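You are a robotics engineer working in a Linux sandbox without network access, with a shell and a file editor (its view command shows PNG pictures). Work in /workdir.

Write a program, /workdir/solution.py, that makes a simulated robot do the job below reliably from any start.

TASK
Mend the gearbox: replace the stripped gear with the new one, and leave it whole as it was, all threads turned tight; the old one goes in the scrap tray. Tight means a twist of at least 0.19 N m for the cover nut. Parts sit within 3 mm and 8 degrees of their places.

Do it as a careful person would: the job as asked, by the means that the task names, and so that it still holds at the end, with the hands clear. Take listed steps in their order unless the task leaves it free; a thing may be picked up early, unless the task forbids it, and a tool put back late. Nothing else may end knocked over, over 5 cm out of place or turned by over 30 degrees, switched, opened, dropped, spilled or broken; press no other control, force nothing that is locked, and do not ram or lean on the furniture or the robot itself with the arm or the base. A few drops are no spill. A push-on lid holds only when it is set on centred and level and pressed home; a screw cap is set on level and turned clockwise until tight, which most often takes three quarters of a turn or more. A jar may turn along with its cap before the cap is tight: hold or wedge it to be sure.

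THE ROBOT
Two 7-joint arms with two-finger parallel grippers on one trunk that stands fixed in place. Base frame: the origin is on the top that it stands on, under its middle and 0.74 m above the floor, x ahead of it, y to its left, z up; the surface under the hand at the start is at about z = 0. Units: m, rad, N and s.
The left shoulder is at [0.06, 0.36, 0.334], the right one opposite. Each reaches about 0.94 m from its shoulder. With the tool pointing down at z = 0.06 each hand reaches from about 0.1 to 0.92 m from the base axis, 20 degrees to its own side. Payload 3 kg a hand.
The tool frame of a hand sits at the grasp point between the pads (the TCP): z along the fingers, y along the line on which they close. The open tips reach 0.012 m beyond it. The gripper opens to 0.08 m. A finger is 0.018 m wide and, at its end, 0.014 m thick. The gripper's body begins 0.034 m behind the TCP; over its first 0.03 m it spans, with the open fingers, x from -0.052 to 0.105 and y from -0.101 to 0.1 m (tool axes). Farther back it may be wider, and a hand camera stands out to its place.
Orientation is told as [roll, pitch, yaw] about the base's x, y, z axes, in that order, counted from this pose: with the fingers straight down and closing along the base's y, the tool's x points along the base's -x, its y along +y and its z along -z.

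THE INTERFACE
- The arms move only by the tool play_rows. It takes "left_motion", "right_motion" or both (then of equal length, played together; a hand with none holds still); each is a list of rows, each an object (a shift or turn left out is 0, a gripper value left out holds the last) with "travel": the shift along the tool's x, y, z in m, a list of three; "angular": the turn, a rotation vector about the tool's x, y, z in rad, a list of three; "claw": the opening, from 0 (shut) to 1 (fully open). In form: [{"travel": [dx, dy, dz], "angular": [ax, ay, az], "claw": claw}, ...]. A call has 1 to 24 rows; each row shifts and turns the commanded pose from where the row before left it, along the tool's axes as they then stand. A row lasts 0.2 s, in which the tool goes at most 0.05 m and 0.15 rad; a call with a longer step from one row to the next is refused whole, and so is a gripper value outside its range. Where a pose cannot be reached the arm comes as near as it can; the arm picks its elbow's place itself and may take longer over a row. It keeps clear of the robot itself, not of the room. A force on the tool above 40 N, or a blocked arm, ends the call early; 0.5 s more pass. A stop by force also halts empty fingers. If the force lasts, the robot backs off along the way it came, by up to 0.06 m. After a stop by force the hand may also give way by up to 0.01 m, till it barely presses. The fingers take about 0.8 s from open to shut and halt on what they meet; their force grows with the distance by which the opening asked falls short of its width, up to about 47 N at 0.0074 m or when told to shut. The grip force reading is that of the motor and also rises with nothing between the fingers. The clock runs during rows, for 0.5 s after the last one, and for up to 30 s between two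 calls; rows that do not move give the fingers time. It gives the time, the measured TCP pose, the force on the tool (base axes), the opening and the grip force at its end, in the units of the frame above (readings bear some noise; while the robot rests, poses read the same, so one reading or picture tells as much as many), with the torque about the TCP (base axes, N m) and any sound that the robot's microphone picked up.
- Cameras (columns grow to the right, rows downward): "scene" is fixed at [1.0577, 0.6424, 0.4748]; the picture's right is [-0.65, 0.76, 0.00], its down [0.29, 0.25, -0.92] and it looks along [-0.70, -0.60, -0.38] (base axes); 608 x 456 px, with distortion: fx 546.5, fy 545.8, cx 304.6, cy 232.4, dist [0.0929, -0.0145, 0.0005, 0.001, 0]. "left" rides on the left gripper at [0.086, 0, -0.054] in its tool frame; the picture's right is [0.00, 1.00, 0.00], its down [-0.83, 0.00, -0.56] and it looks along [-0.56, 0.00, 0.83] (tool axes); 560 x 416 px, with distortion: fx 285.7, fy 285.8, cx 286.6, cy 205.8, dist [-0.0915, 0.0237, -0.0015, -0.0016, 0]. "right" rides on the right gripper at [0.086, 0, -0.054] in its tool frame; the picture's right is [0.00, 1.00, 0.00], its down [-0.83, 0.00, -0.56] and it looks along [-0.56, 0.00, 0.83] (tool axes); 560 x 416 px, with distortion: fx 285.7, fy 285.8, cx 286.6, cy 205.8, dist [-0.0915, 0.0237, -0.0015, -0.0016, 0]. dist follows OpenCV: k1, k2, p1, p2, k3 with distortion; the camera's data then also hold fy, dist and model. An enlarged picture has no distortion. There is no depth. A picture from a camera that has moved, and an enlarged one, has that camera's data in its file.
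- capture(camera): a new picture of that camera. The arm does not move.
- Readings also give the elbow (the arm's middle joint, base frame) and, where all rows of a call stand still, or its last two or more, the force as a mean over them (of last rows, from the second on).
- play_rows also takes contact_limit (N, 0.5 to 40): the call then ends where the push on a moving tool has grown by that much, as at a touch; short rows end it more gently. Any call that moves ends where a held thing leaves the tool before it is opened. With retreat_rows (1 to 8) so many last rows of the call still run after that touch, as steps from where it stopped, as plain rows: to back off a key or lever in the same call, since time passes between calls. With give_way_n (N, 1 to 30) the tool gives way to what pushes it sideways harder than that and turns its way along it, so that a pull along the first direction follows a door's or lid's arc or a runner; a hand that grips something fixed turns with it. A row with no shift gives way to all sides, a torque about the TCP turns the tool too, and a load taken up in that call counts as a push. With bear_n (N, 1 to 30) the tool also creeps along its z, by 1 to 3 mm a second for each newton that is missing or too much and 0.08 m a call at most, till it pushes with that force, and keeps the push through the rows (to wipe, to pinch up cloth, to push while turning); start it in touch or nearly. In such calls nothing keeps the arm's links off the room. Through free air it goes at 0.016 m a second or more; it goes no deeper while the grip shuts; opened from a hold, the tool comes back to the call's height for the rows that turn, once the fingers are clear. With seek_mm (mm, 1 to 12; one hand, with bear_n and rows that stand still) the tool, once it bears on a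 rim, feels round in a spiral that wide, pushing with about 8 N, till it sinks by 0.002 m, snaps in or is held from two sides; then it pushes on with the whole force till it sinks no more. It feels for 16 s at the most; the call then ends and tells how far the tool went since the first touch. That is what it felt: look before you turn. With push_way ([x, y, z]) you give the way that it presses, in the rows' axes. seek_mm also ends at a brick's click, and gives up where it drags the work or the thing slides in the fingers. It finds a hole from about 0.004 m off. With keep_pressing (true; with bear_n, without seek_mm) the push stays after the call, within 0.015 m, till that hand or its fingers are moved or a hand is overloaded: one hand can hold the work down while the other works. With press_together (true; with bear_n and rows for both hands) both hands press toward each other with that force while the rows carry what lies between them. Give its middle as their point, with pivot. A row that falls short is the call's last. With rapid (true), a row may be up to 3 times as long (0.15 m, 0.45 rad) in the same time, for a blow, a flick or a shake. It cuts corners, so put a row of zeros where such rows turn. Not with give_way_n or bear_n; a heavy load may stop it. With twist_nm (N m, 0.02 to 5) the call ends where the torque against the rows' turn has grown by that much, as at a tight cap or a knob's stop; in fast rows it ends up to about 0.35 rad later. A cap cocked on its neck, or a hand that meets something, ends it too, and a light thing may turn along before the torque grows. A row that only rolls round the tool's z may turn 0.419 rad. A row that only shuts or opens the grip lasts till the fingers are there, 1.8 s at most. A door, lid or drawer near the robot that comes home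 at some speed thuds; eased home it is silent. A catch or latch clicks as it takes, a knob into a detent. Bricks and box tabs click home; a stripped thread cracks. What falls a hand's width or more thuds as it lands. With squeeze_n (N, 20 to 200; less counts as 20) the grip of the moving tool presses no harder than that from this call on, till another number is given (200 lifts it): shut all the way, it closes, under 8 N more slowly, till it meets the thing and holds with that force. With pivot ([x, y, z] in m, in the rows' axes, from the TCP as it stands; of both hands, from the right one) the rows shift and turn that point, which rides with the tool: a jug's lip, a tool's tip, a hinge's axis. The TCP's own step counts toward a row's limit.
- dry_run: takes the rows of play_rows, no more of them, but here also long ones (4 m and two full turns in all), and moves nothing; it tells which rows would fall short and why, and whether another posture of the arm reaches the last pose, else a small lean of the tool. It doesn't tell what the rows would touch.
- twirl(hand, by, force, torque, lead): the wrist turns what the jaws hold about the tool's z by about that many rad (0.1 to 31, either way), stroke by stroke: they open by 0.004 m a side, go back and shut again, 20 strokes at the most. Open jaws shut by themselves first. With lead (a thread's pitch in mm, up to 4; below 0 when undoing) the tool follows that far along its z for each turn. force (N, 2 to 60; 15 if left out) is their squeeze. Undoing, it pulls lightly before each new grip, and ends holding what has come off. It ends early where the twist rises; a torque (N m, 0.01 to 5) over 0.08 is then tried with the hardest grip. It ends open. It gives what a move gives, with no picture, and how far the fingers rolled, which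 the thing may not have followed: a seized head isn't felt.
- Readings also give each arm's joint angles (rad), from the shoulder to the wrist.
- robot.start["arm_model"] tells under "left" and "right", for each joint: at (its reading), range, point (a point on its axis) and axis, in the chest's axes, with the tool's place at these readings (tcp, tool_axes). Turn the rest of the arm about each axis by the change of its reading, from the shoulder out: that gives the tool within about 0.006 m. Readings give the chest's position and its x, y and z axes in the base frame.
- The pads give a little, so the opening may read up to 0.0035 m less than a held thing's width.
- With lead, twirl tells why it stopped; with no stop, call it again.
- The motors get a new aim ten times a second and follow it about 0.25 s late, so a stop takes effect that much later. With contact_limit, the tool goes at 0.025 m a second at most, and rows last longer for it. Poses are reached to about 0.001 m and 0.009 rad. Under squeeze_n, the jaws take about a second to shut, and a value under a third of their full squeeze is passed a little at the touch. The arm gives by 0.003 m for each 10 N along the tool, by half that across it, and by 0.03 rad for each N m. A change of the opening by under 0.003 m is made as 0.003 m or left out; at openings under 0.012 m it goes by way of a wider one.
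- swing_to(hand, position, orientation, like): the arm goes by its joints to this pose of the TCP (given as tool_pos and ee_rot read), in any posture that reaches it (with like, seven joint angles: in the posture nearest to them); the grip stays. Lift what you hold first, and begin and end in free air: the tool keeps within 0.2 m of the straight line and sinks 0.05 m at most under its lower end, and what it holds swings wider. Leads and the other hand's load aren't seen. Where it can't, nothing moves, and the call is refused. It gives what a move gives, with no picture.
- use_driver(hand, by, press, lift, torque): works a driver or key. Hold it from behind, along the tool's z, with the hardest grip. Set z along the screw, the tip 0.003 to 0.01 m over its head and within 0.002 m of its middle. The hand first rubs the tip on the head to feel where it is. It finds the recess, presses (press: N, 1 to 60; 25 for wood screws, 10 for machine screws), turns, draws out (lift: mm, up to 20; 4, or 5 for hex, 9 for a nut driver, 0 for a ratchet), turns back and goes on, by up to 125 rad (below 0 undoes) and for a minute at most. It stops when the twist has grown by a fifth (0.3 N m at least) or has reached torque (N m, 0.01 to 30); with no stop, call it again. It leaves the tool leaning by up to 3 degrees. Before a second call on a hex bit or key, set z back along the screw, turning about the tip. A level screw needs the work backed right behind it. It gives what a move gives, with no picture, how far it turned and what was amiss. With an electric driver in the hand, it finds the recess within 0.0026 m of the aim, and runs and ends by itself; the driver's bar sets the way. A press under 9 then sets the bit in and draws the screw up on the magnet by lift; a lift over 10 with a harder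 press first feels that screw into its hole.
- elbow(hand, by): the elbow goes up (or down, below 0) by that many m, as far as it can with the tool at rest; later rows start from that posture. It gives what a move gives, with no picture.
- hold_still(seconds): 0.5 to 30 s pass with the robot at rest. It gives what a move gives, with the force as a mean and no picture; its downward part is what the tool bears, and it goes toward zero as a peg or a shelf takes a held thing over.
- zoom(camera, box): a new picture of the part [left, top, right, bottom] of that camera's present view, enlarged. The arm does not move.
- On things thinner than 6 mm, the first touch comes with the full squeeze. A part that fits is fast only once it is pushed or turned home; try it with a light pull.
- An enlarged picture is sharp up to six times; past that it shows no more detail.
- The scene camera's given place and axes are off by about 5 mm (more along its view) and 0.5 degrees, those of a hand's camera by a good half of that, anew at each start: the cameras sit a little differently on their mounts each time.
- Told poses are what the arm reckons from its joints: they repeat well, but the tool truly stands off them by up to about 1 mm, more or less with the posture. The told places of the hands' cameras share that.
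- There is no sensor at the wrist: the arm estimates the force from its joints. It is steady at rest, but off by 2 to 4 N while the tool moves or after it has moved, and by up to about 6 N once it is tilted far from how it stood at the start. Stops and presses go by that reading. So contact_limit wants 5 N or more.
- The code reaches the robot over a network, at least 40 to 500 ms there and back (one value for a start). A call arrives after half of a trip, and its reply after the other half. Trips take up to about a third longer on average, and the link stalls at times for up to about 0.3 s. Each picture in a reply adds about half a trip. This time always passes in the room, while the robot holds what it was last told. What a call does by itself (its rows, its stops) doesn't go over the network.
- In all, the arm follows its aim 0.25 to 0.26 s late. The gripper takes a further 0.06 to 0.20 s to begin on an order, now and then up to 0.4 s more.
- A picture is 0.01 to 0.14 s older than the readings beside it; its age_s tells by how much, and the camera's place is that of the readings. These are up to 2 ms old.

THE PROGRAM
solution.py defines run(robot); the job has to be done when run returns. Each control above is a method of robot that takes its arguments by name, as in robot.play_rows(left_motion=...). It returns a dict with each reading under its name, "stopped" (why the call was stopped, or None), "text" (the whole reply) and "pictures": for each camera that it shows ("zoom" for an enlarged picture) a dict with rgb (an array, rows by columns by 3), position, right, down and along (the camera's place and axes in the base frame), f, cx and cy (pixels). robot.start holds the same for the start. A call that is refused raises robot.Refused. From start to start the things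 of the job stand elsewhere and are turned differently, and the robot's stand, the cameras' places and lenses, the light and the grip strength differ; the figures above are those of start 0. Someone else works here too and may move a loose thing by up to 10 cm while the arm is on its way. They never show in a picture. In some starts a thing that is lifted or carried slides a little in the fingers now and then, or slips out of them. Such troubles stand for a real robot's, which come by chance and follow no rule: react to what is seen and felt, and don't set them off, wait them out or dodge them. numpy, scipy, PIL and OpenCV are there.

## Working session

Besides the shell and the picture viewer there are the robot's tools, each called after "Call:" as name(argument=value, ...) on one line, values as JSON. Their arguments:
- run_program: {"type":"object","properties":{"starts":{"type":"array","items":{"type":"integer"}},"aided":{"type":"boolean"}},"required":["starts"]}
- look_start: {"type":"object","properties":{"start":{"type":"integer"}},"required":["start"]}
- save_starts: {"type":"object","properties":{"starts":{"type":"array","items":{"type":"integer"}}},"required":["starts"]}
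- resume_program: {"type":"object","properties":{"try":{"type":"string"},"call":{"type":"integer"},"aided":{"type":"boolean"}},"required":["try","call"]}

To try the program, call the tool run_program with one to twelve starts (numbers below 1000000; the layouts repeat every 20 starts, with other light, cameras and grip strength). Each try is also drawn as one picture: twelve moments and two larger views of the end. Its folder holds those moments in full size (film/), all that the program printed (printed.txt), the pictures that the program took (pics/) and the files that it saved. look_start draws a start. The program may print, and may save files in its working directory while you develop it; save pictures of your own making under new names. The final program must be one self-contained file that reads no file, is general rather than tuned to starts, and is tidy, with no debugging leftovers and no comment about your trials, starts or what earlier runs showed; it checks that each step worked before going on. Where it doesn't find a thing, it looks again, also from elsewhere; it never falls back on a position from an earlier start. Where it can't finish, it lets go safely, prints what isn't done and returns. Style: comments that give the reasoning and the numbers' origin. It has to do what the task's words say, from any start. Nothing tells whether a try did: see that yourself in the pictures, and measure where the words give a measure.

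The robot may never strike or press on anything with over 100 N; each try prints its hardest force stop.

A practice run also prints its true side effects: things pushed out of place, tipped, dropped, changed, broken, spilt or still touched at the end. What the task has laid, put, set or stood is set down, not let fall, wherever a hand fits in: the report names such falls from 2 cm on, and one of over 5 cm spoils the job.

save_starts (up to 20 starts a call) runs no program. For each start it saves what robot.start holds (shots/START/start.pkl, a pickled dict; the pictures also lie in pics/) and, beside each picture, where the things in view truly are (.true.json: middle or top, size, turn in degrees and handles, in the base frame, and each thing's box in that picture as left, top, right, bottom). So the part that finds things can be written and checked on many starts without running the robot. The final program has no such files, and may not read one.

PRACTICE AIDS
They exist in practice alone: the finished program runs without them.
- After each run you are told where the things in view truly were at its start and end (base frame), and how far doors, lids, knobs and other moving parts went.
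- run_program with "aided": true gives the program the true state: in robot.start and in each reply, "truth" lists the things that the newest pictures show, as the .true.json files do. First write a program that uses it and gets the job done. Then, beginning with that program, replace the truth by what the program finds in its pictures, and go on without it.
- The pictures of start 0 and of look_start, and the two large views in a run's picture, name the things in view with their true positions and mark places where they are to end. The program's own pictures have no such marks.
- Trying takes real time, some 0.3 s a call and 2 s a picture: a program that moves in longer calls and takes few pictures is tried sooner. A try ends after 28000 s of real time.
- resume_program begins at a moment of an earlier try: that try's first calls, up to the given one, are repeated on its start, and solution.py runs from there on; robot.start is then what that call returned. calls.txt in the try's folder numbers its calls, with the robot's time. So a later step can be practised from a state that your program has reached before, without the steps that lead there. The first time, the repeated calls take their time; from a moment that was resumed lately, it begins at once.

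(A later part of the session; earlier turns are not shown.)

```bash
cd /workdir; stat -c '%n %y' runs/012*/solution.py runs/012*/log.txt; awk '/scrap>see\]/{f=1} f' runs/012_start0/log.txt | grep -v "unscrew" | cut -c1-170 | sed 's/stopped in row/STOP/; s/(left hand).*//' | sed -n '1,175p'
```

```text
runs/012_start0/solution.py 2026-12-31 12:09:58.024070118 +0000
runs/012_start13/solution.py 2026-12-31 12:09:58.722885470 +0000
runs/012_start2/solution.py 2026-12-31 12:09:58.827162735 +0000
runs/012_start5/solution.py 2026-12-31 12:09:58.974746675 +0000
runs/012_start0/log.txt 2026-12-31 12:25:03.878407496 +0000
runs/012_start13/log.txt 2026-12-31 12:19:29.158391495 +0000
runs/012_start2/log.txt 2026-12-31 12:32:33.899468467 +0000
runs/012_start5/log.txt 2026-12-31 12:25:20.550759158 +0000
145 [bring>scrap>see] zoom {'camera': 'left', 'box': [114, 51, 476, 321]}
      refine<see scrap tray 0.76 at [160.87 125.29  13.18] head 0.2 lean 2.0 | in tool [-11.54   0.16 107.78]
146 [ring>scrap>set_down>see_held] zoom {'camera': 'left', 'box': [163, 190, 405, 370]}
      refine<see_held stripped gear 0.59 at [162.66 121.07  88.67] head -6.5 lean 12.2 | in tool [-0.31 -0.06 32.99]
147 [bring>scrap>set_down] rows 17 conta=6 | t 326 p 166.0 115.0 57.3 r 0.002 0.173 -1.163 F 0 0 0 Tz 0.05 w 0.0136 q7 0.014 
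148 [bring>scrap>set_down] rows 12 conta=6 | t 327 p 165.9 114.7 51.3 r 0.002 0.173 -1.163 F 1 1 1 Tz 0.07 w 0.0136 q7 0.028 STOP 5 
149 [bring>scrap>set_down] rows 3 | t 329 p 165.8 114.7 51.3 r 0.002 0.173 -1.163 F 1 1 1 Tz 0.07 w 0.0136 q7 0.028 
150 [bring>scrap>set_down>let_go] rows 1 | t 330 p 166.3 115.0 51.2 r 0.002 0.173 -1.163 F 1 0 1 Tz 0.1 w 0.0297 q7 0.028 
151 [bring>scrap>set_down>let_go] rows 5 | t 332 p 166.1 115.9 96.7 r -0.002 0.211 -1.164 F 2 1 0 Tz -0.11 w 0.0297 q7 -0.044 
152 [bring>scrap>set_down>see] zoom {'camera': 'left', 'box': [205, 152, 368, 273]}
      refine<see stripped gear 0.71 at [165.79 121.41  15.07] head 23.6 lean 0.1 | in tool [-11.87   2.05  80.92]
153 [fit_new_gear>inspect] rows 18 | t 337 p 590.3 115.0 164.8 r 0.000 0.001 -1.558 F 1 0 0 Tz -0.02 w 0.0596 q7 -1.192 
154 [t_new_gear>inspect>see_frame] zoom {'camera': 'left', 'box': [104, 23, 469, 294]}
      refine<see_frame frame 0.67 at [590.34 113.48  11.  ] head 0.2 lean 0.0 | in tool [ -1.64  -0.16 153.8 ]
155 [fit_new_gear>see_pinion] zoom {'camera': 'left', 'box': [310, 147, 404, 217]}
      tooth_phase<see_pinion  0.74 at [634.34 113.61  11.  ] head 36.1 lean 0.0 | in tool [ -2.07  43.83 153.85]
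156 [new_gear>bring>take>approach] rows 10 | t 340 p 621.4 222.5 77.7 r 0.000 0.002 -1.568 F -0 -0 0 Tz 0.18 w 0.0297 q7 -1.456 
157 [gear>bring>take>approach>see] zoom {'camera': 'left', 'box': [195, 135, 376, 269]}
      refine<see new gear 0.82 at [621.15 221.52   0.26] head 45.4 lean 0.0 | in tool [-1.05 -0.38 77.44]
158 [fit_new_gear>bring>take] rows 3 | t 342 p 621.3 221.4 58.4 r 0.002 0.002 -1.566 F 0 0 0 Tz 0.03 w 0.0297 q7 -1.463 
159 [fit_new_gear>bring>take] rows 8 conta=12 | t 344 p 621.0 221.2 32.0 r 0.002 0.002 -1.566 F 0 0 1 Tz 0.15 w 0.0297 q7 -1.47 
160 [fit_new_gear>bring>take] rows 1 squee=40 | t 346 p 621.0 221.2 32.1 r 0.002 0.002 -1.566 F 0 0 1 Tz 0.13 w 0.0138 q7 -1.47 
161 [fit_new_gear>bring>take] rows 6 conta=12 | t 348 p 620.4 221.4 52.3 r 0.002 0.002 -1.566 F 1 -0 1 Tz 0.03 w 0.0138 q7 -1.459 
162 [_gear>bring>fit_in>over_seat] rows 14 | t 351 p 599.4 113.8 164.4 r 0.004 -0.003 -2.480 F 1 1 -0 Tz -0.01 w 0.0138 q7 -2.075 
163 [g>fit_in>over_seat>see_frame] zoom {'camera': 'left', 'box': [58, 0, 531, 351]}
      refine<see_frame frame 0.77 at [589.91 113.86  11.  ] head 0.1 lean 0.0 | in tool [ -6.93  -6.58 153.4 ]
164 [ng>fit_in>over_seat>see_held] zoom {'camera': 'left', 'box': [164, 213, 399, 388]}
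      refine<see_held new gear 0.79 at [599.7  113.78 132.67] head -7.0 lean 0.3 | in tool [ 0.32  0.06 31.73]
165 [_gear>bring>fit_in>over_seat] rows 3 | t 353 p 599.2 113.3 149.4 r 0.003 0.005 -2.489 F 2 1 2 Tz -0.01 w 0.0138 q7 -2.073 
166 [fit_new_gear>bring>fit_in] rows 24 conta=6 | t 359 p 599.5 113.2 102.8 r 0.003 0.005 -2.489 F 0 0 1 Tz 0.12 w 0.0138 q7 -2.073 
167 [fit_new_gear>bring>fit_in] rows 8 conta=6 | t 361 p 599.5 113.1 93.0 r 0.002 0.005 -2.489 F 1 -0 2 Tz 0.18 w 0.0138 q7 -2.089 STOP 8 
168 [fit_new_gear>bring>fit_in] rows 3 | t 362 p 599.5 113.0 93.0 r 0.003 0.005 -2.489 F 1 -0 2 Tz 0.2 w 0.0138 q7 -2.089 
169 [new_gear>bring>fit_in>let_go] rows 1 | t 363 p 599.5 113.0 93.0 r 0.003 0.005 -2.489 F 1 -0 2 Tz 0.2 w 0.0299 q7 -2.089 
170 [new_gear>bring>fit_in>let_go] rows 5 | t 365 p 599.3 113.2 138.0 r 0.003 0.005 -2.489 F 1 0 -0 Tz -0.07 w 0.0299 q7 -2.079 
171 [ing>fit_in>is_seated>inspect] rows 11 | t 368 p 589.8 113.9 165.5 r -0.002 0.000 -1.564 F 0 -0 0 Tz 0.17 w 0.0598 q7 -1.187 
172 [>is_seated>inspect>see_frame] zoom {'camera': 'left', 'box': [105, 20, 471, 292]}
      refine<see_frame frame 0.66 at [590.11 113.21  11.  ] head 0.2 lean 0.0 | in tool [ -0.61   0.46 154.5 ]
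173 [r>bring>fit_in>is_seated>see] zoom {'camera': 'left', 'box': [228, 122, 379, 234]}
      refine<see new gear 0.86 at [600.12 113.38  61.28] head -7.4 lean 0.3 | in tool [ -0.55  10.42 104.21]
174 [fit_output_gear>see_pinion] zoom {'camera': 'left', 'box': [258, 154, 351, 223]}
      tooth_phase<see_pinion  0.77 at [600.12 113.38  61.28] head 23.8 lean 0.3 | in tool [ -0.55  10.43 104.21]
175 [put_gear>bring>take>approach] rows 11 | t 372 p 590.2 -57.1 78.8 r -0.002 -0.002 -1.737 F 0 -0 1 Tz 0.04 w 0.0368 q7 -1.133 
176 [gear>bring>take>approach>see] zoom {'camera': 'left', 'box': [196, 138, 378, 273]}
      refine<see output gear 0.80 at [590.31 -56.67  11.28] head -55.7 lean 0.1 | in tool [ 0.64  0.16 67.51]
177 [fit_output_gear>bring>take] rows 3 | t 374 p 590.1 -56.1 58.5 r -0.003 -0.002 -1.754 F 1 0 0 Tz 0.05 w 0.0368 q7 -1.148 
178 [fit_output_gear>bring>take] rows 8 conta=12 | t 376 p 590.6 -56.4 33.3 r 0.002 0.002 -1.759 F 1 0 1 Tz 0.16 w 0.0368 q7 -1.148 
179 [fit_output_gear>bring>take] rows 1 squee=40 | t 377 p 590.6 -56.4 33.5 r 0.002 0.002 -1.759 F 1 0 1 Tz 0.14 w 0.0202 q7 -1.148 
180 [fit_output_gear>bring>take] rows 6 conta=12 | t 379 p 590.8 -56.6 53.2 r 0.002 0.002 -1.759 F 1 -0 -1 Tz -0.13 w 0.0202 q7 -1.145 
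181 [_gear>bring>fit_in>over_seat] rows 19 | t 384 p 563.1 112.8 165.0 r 0.005 -0.002 -0.098 F 1 -0 -0 Tz 0.12 w 0.0202 q7 0.232 
182 [g>fit_in>over_seat>see_frame] zoom {'camera': 'left', 'box': [47, 15, 507, 356]}
      refine<see_frame frame 0.59 at [590.28 113.65  11.  ] head 0.1 lean 0.0 | in tool [-26.69   2.94 154.06]
183 [ng>fit_in>over_seat>see_held] zoom {'camera': 'left', 'box': [155, 206, 424, 406]}
      refine<see_held output gear 0.76 at [563.35 112.95 142.87] head 39.4 lean 0.4 | in tool [-0.19  0.1  22.13]
184 [_gear>bring>fit_in>over_seat] rows 3 | t 386 p 562.9 114.2 140.3 r 0.004 0.002 -0.092 F 1 1 1 Tz 0.21 w 0.0202 q7 0.195 
185 [fit_output_gear>bring>fit_in] rows 24 conta=6 | t 392 p 563.5 113.4 92.9 r 0.004 0.002 -0.092 F 1 1 3 Tz 0.12 w 0.0202 q7 0.15 
186 [fit_output_gear>bring>fit_in] rows 3 conta=6 | t 393 p 563.5 113.4 92.9 r 0.004 0.002 -0.092 F 0 0 3 Tz 0.19 w 0.0202 q7 0.152 STOP 3 
187 [fit_output_gear>bring>fit_in] rows 3 | t 394 p 563.5 113.4 92.9 r 0.004 0.002 -0.092 F 0 0 2 Tz 0.17 w 0.0202 q7 0.15 
188 [put_gear>bring>fit_in>let_go] rows 1 | t 395 p 563.5 113.3 92.9 r 0.004 0.002 -0.092 F 1 0 2 Tz 0.18 w 0.0363 q7 0.15 
189 [put_gear>bring>fit_in>let_go] rows 5 | t 397 p 563.4 113.7 137.6 r 0.004 0.002 -0.092 F 2 -0 -0 Tz 0.05 w 0.0363 q7 0.199 
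190 [ing>fit_in>is_seated>inspect] rows 15 | t 401 p 589.6 113.6 164.8 r -0.004 -0.002 -1.567 F -2 0 1 Tz 0.14 w 0.0603 q7 -1.215 
191 [>is_seated>inspect>see_frame] zoom {'camera': 'left', 'box': [105, 19, 473, 293]}
      refine<see_frame frame 0.66 at [589.94 113.4   11.  ] head 0.2 lean 0.0 | in tool [  0.27   0.68 153.8 ]
192 [r>bring>fit_in>is_seated>see] zoom {'camera': 'left', 'box': [164, 120, 324, 240]}
      refine<see output gear 0.86 at [563.13 113.32  70.72] head 53.7 lean 0.2 | in tool [  0.13 -26.27  94.14]
193 [bring>take>approach] rows 13 | t 405 p 374.5 68.5 75.1 r 0.000 -0.003 -1.566 F 1 -0 2 Tz 0.1 w 0.0384 q7 -0.862 
194 [bring>take>approach>see] zoom {'camera': 'left', 'box': [63, 6, 512, 339]}
      refine<see cover 0.50 at [374.53  64.27  10.03] head -89.7 lean 1.0 | in tool [-3.94 -0.03 65.09]
195 [ake>approach>search>look_out] rows 12 | t 409 p 345.5 91.8 260.1 r 0.005 -0.002 -0.758 F 1 0 -0 Tz -0.02 w 0.0796 q7 0.014 
196 [ake>approach>search>look_out] capture {'camera': 'left'}
197 [bring>take>approach>search] zoom {'camera': 'left', 'box': [174, 12, 448, 216]}
      find<search cover 0.74 at [374.71  64.2   10.94] head -89.8 lean 0.7 | in tool [-39.57  -1.2  249.25]
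198 [bring>take>approach] rows 12 | t 415 p 374.3 68.4 75.4 r 0.004 0.000 -1.564 F 1 -0 1 Tz 0.03 w 0.0396 q7 -0.859 
199 [bring>take>approach>see] zoom {'camera': 'left', 'box': [65, 7, 512, 339]}
      refine<see cover 0.51 at [374.45  64.16  10.08] head -89.7 lean 1.1 | in tool [-4.15 -0.18 65.33]
200 [bring>take] rows 3 | t 418 p 374.3 67.3 54.9 r 0.004 0.000 -1.564 F 1 1 2 Tz 0.25 w 0.0396 q7 -0.869 
201 [bring>take] rows 8 conta=12 | t 420 p 374.8 67.8 30.1 r -0.003 -0.005 -1.564 F -0 0 2 Tz 0.22 w 0.0396 q7 -0.927 
202 [bring>take] rows 1 squee=40 | t 421 p 374.4 68.5 29.9 r -0.004 -0.005 -1.565 F 0 0 1 Tz 0.27 w 0.0219 q7 -0.927 
203 [bring>take] rows 7 conta=12 | t 423 p 374.6 68.0 50.5 r -0.005 -0.005 -1.565 F -1 0 -2 Tz -0.01 w 0.0219 q7 -0.909 
204 [bring>fit_in>over_seat] rows 19 | t 428 p 586.5 183.1 164.2 r 0.005 0.014 -0.002 F 0 -1 -1 Tz 0.05 w 0.0219 q7 0.206 
205 [g>fit_in>over_seat>see_frame] zoom {'camera': 'left', 'box': [0, 0, 482, 358]}
      refine<see_frame frame 0.68 at [590.32 113.31  11.  ] head 0.2 lean 0.0 | in tool [ -5.83 -70.5  152.81]
206 [ng>fit_in>over_seat>see_held] capture {'camera': 'left'}
      refine<see_held cover 0.62 at [591.18 183.19 146.14] head -0.1 lean 0.6 | in tool [-4.91  0.01 18.  ]
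207 [bring>fit_in>over_seat] rows 6 | t 430 p 585.9 113.0 135.7 r 0.009 0.007 -0.002 F 0 0 0 Tz 0.15 w 0.0219 q7 0.309 
208 [bring>fit_in] rows 14 conta=6 | t 434 p 586.5 113.5 115.0 r 0.003 0.000 0.007 F 0 1 2 Tz 0.28 w 0.0219 q7 0.3 STOP 13 
209 [bring>fit_in] rows 3 | t 435 p 586.5 113.4 115.1 r 0.009 0.000 0.007 F -0 0 2 Tz 0.21 w 0.0219 q7 0.307 
210 [bring>fit_in>let_go] rows 1 | t 436 p 586.0 113.2 115.1 r 0.009 0.005 0.007 F 0 0 1 Tz 0.24 w 0.038 q7 0.305 
211 [bring>fit_in>let_go] rows 5 | t 438 p 586.0 113.2 160.2 r 0.009 0.005 0.007 F 1 0 -0 Tz -0.02 w 0.038 q7 0.337 
212 [ing>fit_in>is_seated>inspect] rows 16 | t 441 p 589.7 113.6 164.9 r -0.005 0.002 -1.571 F 1 0 0 Tz 0.09 w 0.0598 q7 -1.159 
213 [>is_seated>inspect>see_frame] zoom {'camera': 'left', 'box': [105, 21, 472, 293]}
      refine<see_frame frame 0.62 at [590.21 113.29  11.  ] head 0.2 lean 0.0 | in tool [ -0.38   1.34 153.89]
214 [bring>fit_in>is_seated>see] zoom {'camera': 'left', 'box': [94, 61, 489, 355]}
      refine<see cover 0.58 at [590.55 113.64  96.68] head 0.6 lean 0.2 | in tool [ 0.01  1.23 68.21]
215 [bring>take>approach] rows 23 | t 449 p 710.9 2.8 76.4 r 0.007 -0.002 2.358 F -1 -0 2 Tz 0.17 w 0.0409 q7 -3.292 
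216 [bring>take>approach>see] zoom {'camera': 'left', 'box': [222, 182, 352, 278]}
      refine<see first nut 0.68 at [710.83   2.6   13.23] head 166.1 lean 1.7 | in tool [ 0.14 -0.24 63.17]
217 [bring>take] rows 3 | t 451 p 710.8 2.2 57.1 r -0.004 0.000 2.375 F 0 0 1 Tz 0.13 w 0.0409 q7 -3.266 
218 [bring>take] rows 8 conta=12 | t 453 p 711.3 2.3 31.9 r -0.004 0.000 2.375 F 1 -0 1 Tz 0.27 w 0.0409 q7 -3.264 
219 [bring>take] rows 1 squee=200 | t 454 p 711.3 2.4 31.7 r -0.002 0.000 2.375 F 1 0 1 Tz 0.27 w 0.0244 q7 -3.264 
220 [bring>take] rows 7 conta=12 | t 456 p 711.1 2.8 52.4 r -0.002 0.000 2.375 F -0 0 -1 Tz 0.0 w 0.0244 q7 -3.264 
221 [bring>screw_on>over_seat] rows 24 | t 462 p 613.8 58.3 164.9 r 0.000 -0.001 -1.279 F 2 -1 -0 Tz 0.13 w 0.0244 q7 -0.836 
222 [bring>screw_on>over_seat] rows 21 | t 467 p 516.6 113.1 165.3 r -0.002 -0.002 1.351 F 1 -1 1 Tz -0.04 w 0.0244 q7 1.712 
223 [screw_on>over_seat>see_frame] zoom {'camera': 'left', 'box': [14, 47, 351, 297]}
      refine<see_frame frame 0.69 at [590.22 114.25  11.  ] head 0.1 lean 0.0 | in tool [-17.05 -71.17 154.51]
224 [>screw_on>over_seat>see_held] zoom {'camera': 'left', 'box': [211, 251, 370, 369]}
      refine<see_held first nut 0.91 at [516.95 114.98 144.74] head 107.2 lean 0.6 | in tool [-1.9   0.13 20.56]
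225 [bring>screw_on>park] rows 24 | t 473 p 640.0 43.6 164.2 r -0.009 -0.005 -1.951 F -1 0 0 Tz 0.06 w 0.0244 q7 -1.478 
226 [bring>screw_on>park] rows 20 | t 478 p 711.8 2.6 76.7 r 0.005 -0.012 2.398 F 1 -0 1 Tz 0.01 w 0.0244 q7 -3.257 
227 [ew_on>park>set_down>see_held] zoom {'camera': 'left', 'box': [213, 250, 369, 365]}
      refine<see_held first nut 0.74 at [710.1    3.82  56.26] head -162.9 lean 0.3 | in tool [-1.84  0.13 20.47]
228 [bring>screw_on>park>set_down] rows 12 conta=6 | t 481 p 711.3 2.8 35.6 r 0.005 -0.014 2.396 F -0 -0 2 Tz 0.25 w 0.0244 q7 -3.252 
229 [bring>screw_on>park>set_down] rows 12 conta=6 | t 483 p 711.5 2.8 31.8 r 0.005 -0.014 2.396 F -1 -0 2 Tz 0.19 w 0.0244 q7 -3.25 STOP 5 
230 [bring>screw_on>park>set_down] rows 3 | t 484 p 711.5 2.8 31.8 r 0.005 -0.014 2.396 F -1 -0 2 Tz 0.19 w 0.0244 q7 -3.25 
231 [crew_on>park>set_down>let_go] rows 1 | t 485 p 711.5 2.8 31.7 r 0.005 -0.014 2.396 F -1 -0 1 Tz 0.18 w 0.0403 q7 -3.25 
232 [crew_on>park>set_down>let_go] rows 5 | t 487 p 711.6 2.9 76.7 r 0.005 -0.014 2.396 F 2 1 1 Tz 0.1 w 0.0403 q7 -3.252 
233 [g>screw_on>park>set_down>see] zoom {'camera': 'left', 'box': [221, 180, 356, 280]}
      refine<see first nut 0.65 at [710.8    2.63  13.48] head -132.4 lean 1.8 | in tool [ 0.34  0.37 63.22]
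234 [bring>take>approach] rows 3 | t 489 p 710.1 2.9 77.2 r -0.002 0.003 2.404 F 1 -0 1 Tz 0.16 w 0.0403 q7 -3.238 
235 [bring>take>approach>see] zoom {'camera': 'left', 'box': [222, 182, 350, 277]}
      refine<see first nut 0.67 at [710.73   2.85  13.41] head -102.7 lean 1.6 | in tool [ 0.27 -0.32 63.79]
236 [bring>take] rows 3 | t 491 p 710.9 2.5 57.6 r -0.002 0.002 2.394 F 1 -0 1 Tz 0.16 w 0.0403 q7 -3.245 
237 [bring>take] rows 8 conta=12 | t 493 p 710.9 3.0 32.1 r -0.002 0.002 2.393 F 1 0 2 Tz 0.25 w 0.0403 q7 -3.241 
238 [bring>take] rows 1 squee=200 | t 494 p 710.9 3.0 32.2 r -0.002 0.002 2.393 F 1 -0 3 Tz 0.23 w 0.0244 q7 -3.241 
239 [bring>take] rows 7 conta=12 | t 496 p 710.8 3.0 52.3 r -0.002 0.002 2.394 F 0 -0 -1 Tz -0.09 w 0.0244 q7 -3.241 
240 [bring>screw_on>over_seat] rows 24 | t 502 p 614.0 58.7 164.8 r -0.003 -0.002 -1.267 F 1 -1 2 Tz 0.06 w 0.0244 q7 -0.824 
241 [bring>screw_on>over_seat] rows 21 | t 506 p 516.2 113.9 165.1 r 0.004 -0.002 1.353 F 2 1 0 Tz -0.06 w 0.0244 q7 1.726 
242 [screw_on>over_seat>see_frame] zoom {'camera': 'left', 'box': [12, 47, 349, 298]}
      refine<see_frame frame 0.67 at [590.34 114.1   11.  ] head 0.2 lean 0.0 | in tool [-16.11 -72.74 153.93]
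243 [>screw_on>over_seat>see_held] zoom {'camera': 'left', 'box': [212, 249, 370, 367]}
      refine<see_held first nut 0.92 at [516.3  115.39 144.06] head -132.4 lean 0.4 | in tool [-1.46  0.17 21.04]
244 [bring>screw_on>park] rows 24 | t 513 p 640.2 44.3 165.3 r 0.000 -0.003 -1.948 F -1 -1 1 Tz -0.02 w 0.0244 q7 -1.456 
245 [bring>screw_on>park] rows 20 | t 518 p 711.6 3.0 77.5 r 0.005 -0.005 2.400 F 1 -0 0 Tz -0.09 w 0.0244 q7 -3.239 
246 [ew_on>park>set_down>see_held] zoom {'camera': 'left', 'box': [214, 249, 368, 363]}
      refine<see_held first nut 0.77 at [710.36   3.75  56.6 ] head -42.6 lean 0.3 | in tool [-1.35  0.18 20.9 ]
247 [bring>screw_on>park>set_down] rows 12 conta=6 | t 521 p 711.2 3.3 37.0 r 0.005 -0.005 2.400 F 0 -1 2 Tz 0.14 w 0.0244 q7 -3.234 
248 [bring>screw_on>park>set_down] rows 12 conta=6 | t 523 p 711.6 3.2 32.0 r 0.005 -0.005 2.400 F 1 -0 3 Tz 0.08 w 0.0244 q7 -3.232 STOP 6 
249 [bring>screw_on>park>set_down] rows 3 | t 524 p 711.6 3.3 32.0 r 0.005 -0.005 2.400 F 1 -0 2 Tz 0.07 w 0.0244 q7 -3.232 
250 [crew_on>park>set_down>let_go] rows 1 | t 526 p 711.6 3.3 31.9 r 0.005 -0.005 2.400 F 1 -0 2 Tz 0.07 w 0.0403 q7 -3.232 
251 [crew_on>park>set_down>let_go] rows 5 | t 527 p 711.6 3.1 77.0 r 0.005 -0.005 2.400 F 1 -1 -0 Tz 0.07 w 0.0403 q7 -3.234 
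252 [g>screw_on>park>set_down>see] zoom {'camera': 'left', 'box': [223, 183, 350, 277]}
      refine<see first nut 0.66 at [711.28   2.75  13.32] head -42.6 lean 1.8 | in tool [ 0.26  0.15 63.69]
253 [bring>take>approach] rows 3 | t 529 p 711.2 2.7 77.9 r -0.003 -0.003 2.400 F 1 -0 -1 Tz -0.03 w 0.0403 q7 -3.227 
254 [bring>take>approach>see] zoom {'camera': 'left', 'box': [223, 181, 351, 276]}
      refine<see first nut 0.66 at [711.56   2.93  13.55] head -12.6 lean 1.7 | in tool [ 0.27 -0.18 64.36]
255 [bring>take] rows 3 | t 532 p 711.5 2.2 57.2 r -0.003 -0.003 2.400 F 1 -0 1 Tz 0.12 w 0.0403 q7 -3.224 
256 [bring>take] rows 8 conta=12 | t 534 p 712.1 2.8 32.5 r -0.003 -0.003 2.400 F 0 -1 1 Tz 0.24 w 0.0403 q7 -3.222 
257 [bring>take] rows 1 squee=200 | t 535 p 712.1 2.8 32.5 r -0.003 -0.003 2.400 F 0 -1 1 Tz 0.26 w 0.0244 q7 -3.222 
258 [bring>take] rows 7 conta=12 | t 537 p 711.8 3.1 52.0 r -0.003 -0.003 2.400 F 1 1 -2 Tz -0.11 w 0.0244 q7 -3.222 
259 [bring>screw_on>over_seat] rows 24 | t 542 p 613.7 58.8 164.4 r -0.002 0.000 -1.267 F 1 -0 1 Tz -0.09 w 0.0244 q7 -0.812 
260 [bring>screw_on>over_seat] rows 21 | t 547 p 516.1 114.1 165.0 r 0.000 -0.003 1.356 F 1 -0 1 Tz 0.0 w 0.0244 q7 1.738 
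261 [screw_on>over_seat>see_frame] zoom {'camera': 'left', 'box': [12, 46, 350, 297]}
      refine<see_frame frame 0.71 at [590.4  114.05  11.  ] head 0.2 lean 0.0 | in tool [-15.42 -72.34 154.16]
262 [>screw_on>over_seat>see_held] zoom {'camera': 'left', 'box': [212, 250, 370, 367]}
      refine<see_held first nut 0.93 at [516.34 116.18 143.69] head -42.4 lean 0.6 | in tool [-2.03  0.24 21.32]
263 [bring>screw_on>park] rows 24 | t 554 p 639.8 43.8 165.0 r -0.004 0.005 -1.947 F -0 -0 2 Tz -0.01 w 0.0244 q7 -1.429 
264 [bring>screw_on>park] rows 20 | t 559 p 711.3 2.5 76.9 r -0.002 -0.014 2.407 F -0 0 1 Tz 0.18 w 0.0244 q7 -3.227 
265 [ew_on>park>set_down>see_held] zoom {'camera': 'left', 'box': [215, 249, 368, 363]}
      refine<see_held first nut 0.78 at [709.52   3.86  55.72] head 17.7 lean 0.2 | in tool [-1.94  0.21 21.21]
266 [bring>screw_on>park>set_down] rows 11 conta=6 | t 562 p 711.7 2.4 37.4 r -0.002 -0.014 2.407 F 1 -0 2 Tz 0.11 w 0.0244 q7 -3.222 
267 [bring>screw_on>park>set_down] rows 12 conta=6 | t 564 p 712.2 2.4 32.3 r -0.002 -0.014 2.407 F 1 -0 2 Tz 0.25 w 0.0244 q7 -3.222 STOP 5 
268 [bring>screw_on>park>set_down] rows 3 | t 565 p 712.2 2.4 32.3 r -0.002 -0.014 2.407 F 1 -0 1 Tz 0.26 w 0.0244 q7 -3.222 
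269 [crew_on>park>set_down>let_go] rows 1 | t 566 p 712.2 2.5 32.2 r -0.002 -0.014 2.398 F 1 0 1 Tz 0.24 w 0.0403 q7 -3.229 
270 [crew_on>park>set_down>let_go] rows 5 | t 568 p 712.1 3.0 76.9 r -0.002 -0.014 2.398 F 2 -1 1 Tz 0.06 w 0.0403 q7 -3.231 
271 [g>screw_on>park>set_down>see] zoom {'camera': 'left', 'box': [223, 179, 357, 279]}
      refine<see first nut 0.66 at [711.49   2.64  13.48] head 47.6 lean 1.8 | in tool [ 0.65  0.76 63.42]
272 [bring>take>approach] rows 3 | t 570 p 711.7 2.5 78.2 r 0.000 0.000 2.398 F 1 -2 0 Tz 0.06 w 0.0403 q7 -3.231 
273 [bring>take>approach>see] zoom {'camera': 'left', 'box': [223, 182, 351, 277]}
      refine<see first nut 0.67 at [711.76   2.53  13.46] head 77.3 lean 1.7 | in tool [-0.06 -0.11 64.74]
274 [bring>take] rows 3 | t 572 p 711.5 2.7 57.5 r 0.000 0.000 2.398 F 0 -1 1 Tz 0.06 w 0.0403 q7 -3.227 
275 [bring>take] rows 8 conta=12 | t 574 p 711.8 2.5 32.3 r 0.000 0.000 2.396 F -0 -0 2 Tz 0.08 w 0.0403 q7 -3.224 
276 [bring>take] rows 1 squee=200 | t 575 p 711.8 2.5 32.4 r 0.000 0.000 2.398 F -0 -0 2 Tz 0.09 w 0.0244 q7 -3.224 
277 [bring>take] rows 6 conta=12 | t 577 p 710.9 2.5 52.1 r 0.000 0.000 2.398 F 0 1 -2 Tz -0.05 w 0.0244 q7 -3.224 
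278 [bring>screw_on>over_seat] rows 24 | t 582 p 614.4 58.1 164.7 r -0.002 -0.002 -1.272 F 2 -1 1 Tz 0.03 w 0.0244 q7 -0.812 
279 [bring>screw_on>over_seat] rows 21 | t 587 p 516.4 113.6 164.8 r 0.000 0.000 1.351 F 0 0 0 Tz 0.04 w 0.0244 q7 1.731 
280 [screw_on>over_seat>see_frame] zoom {'camera': 'left', 'box': [13, 48, 350, 298]}
```

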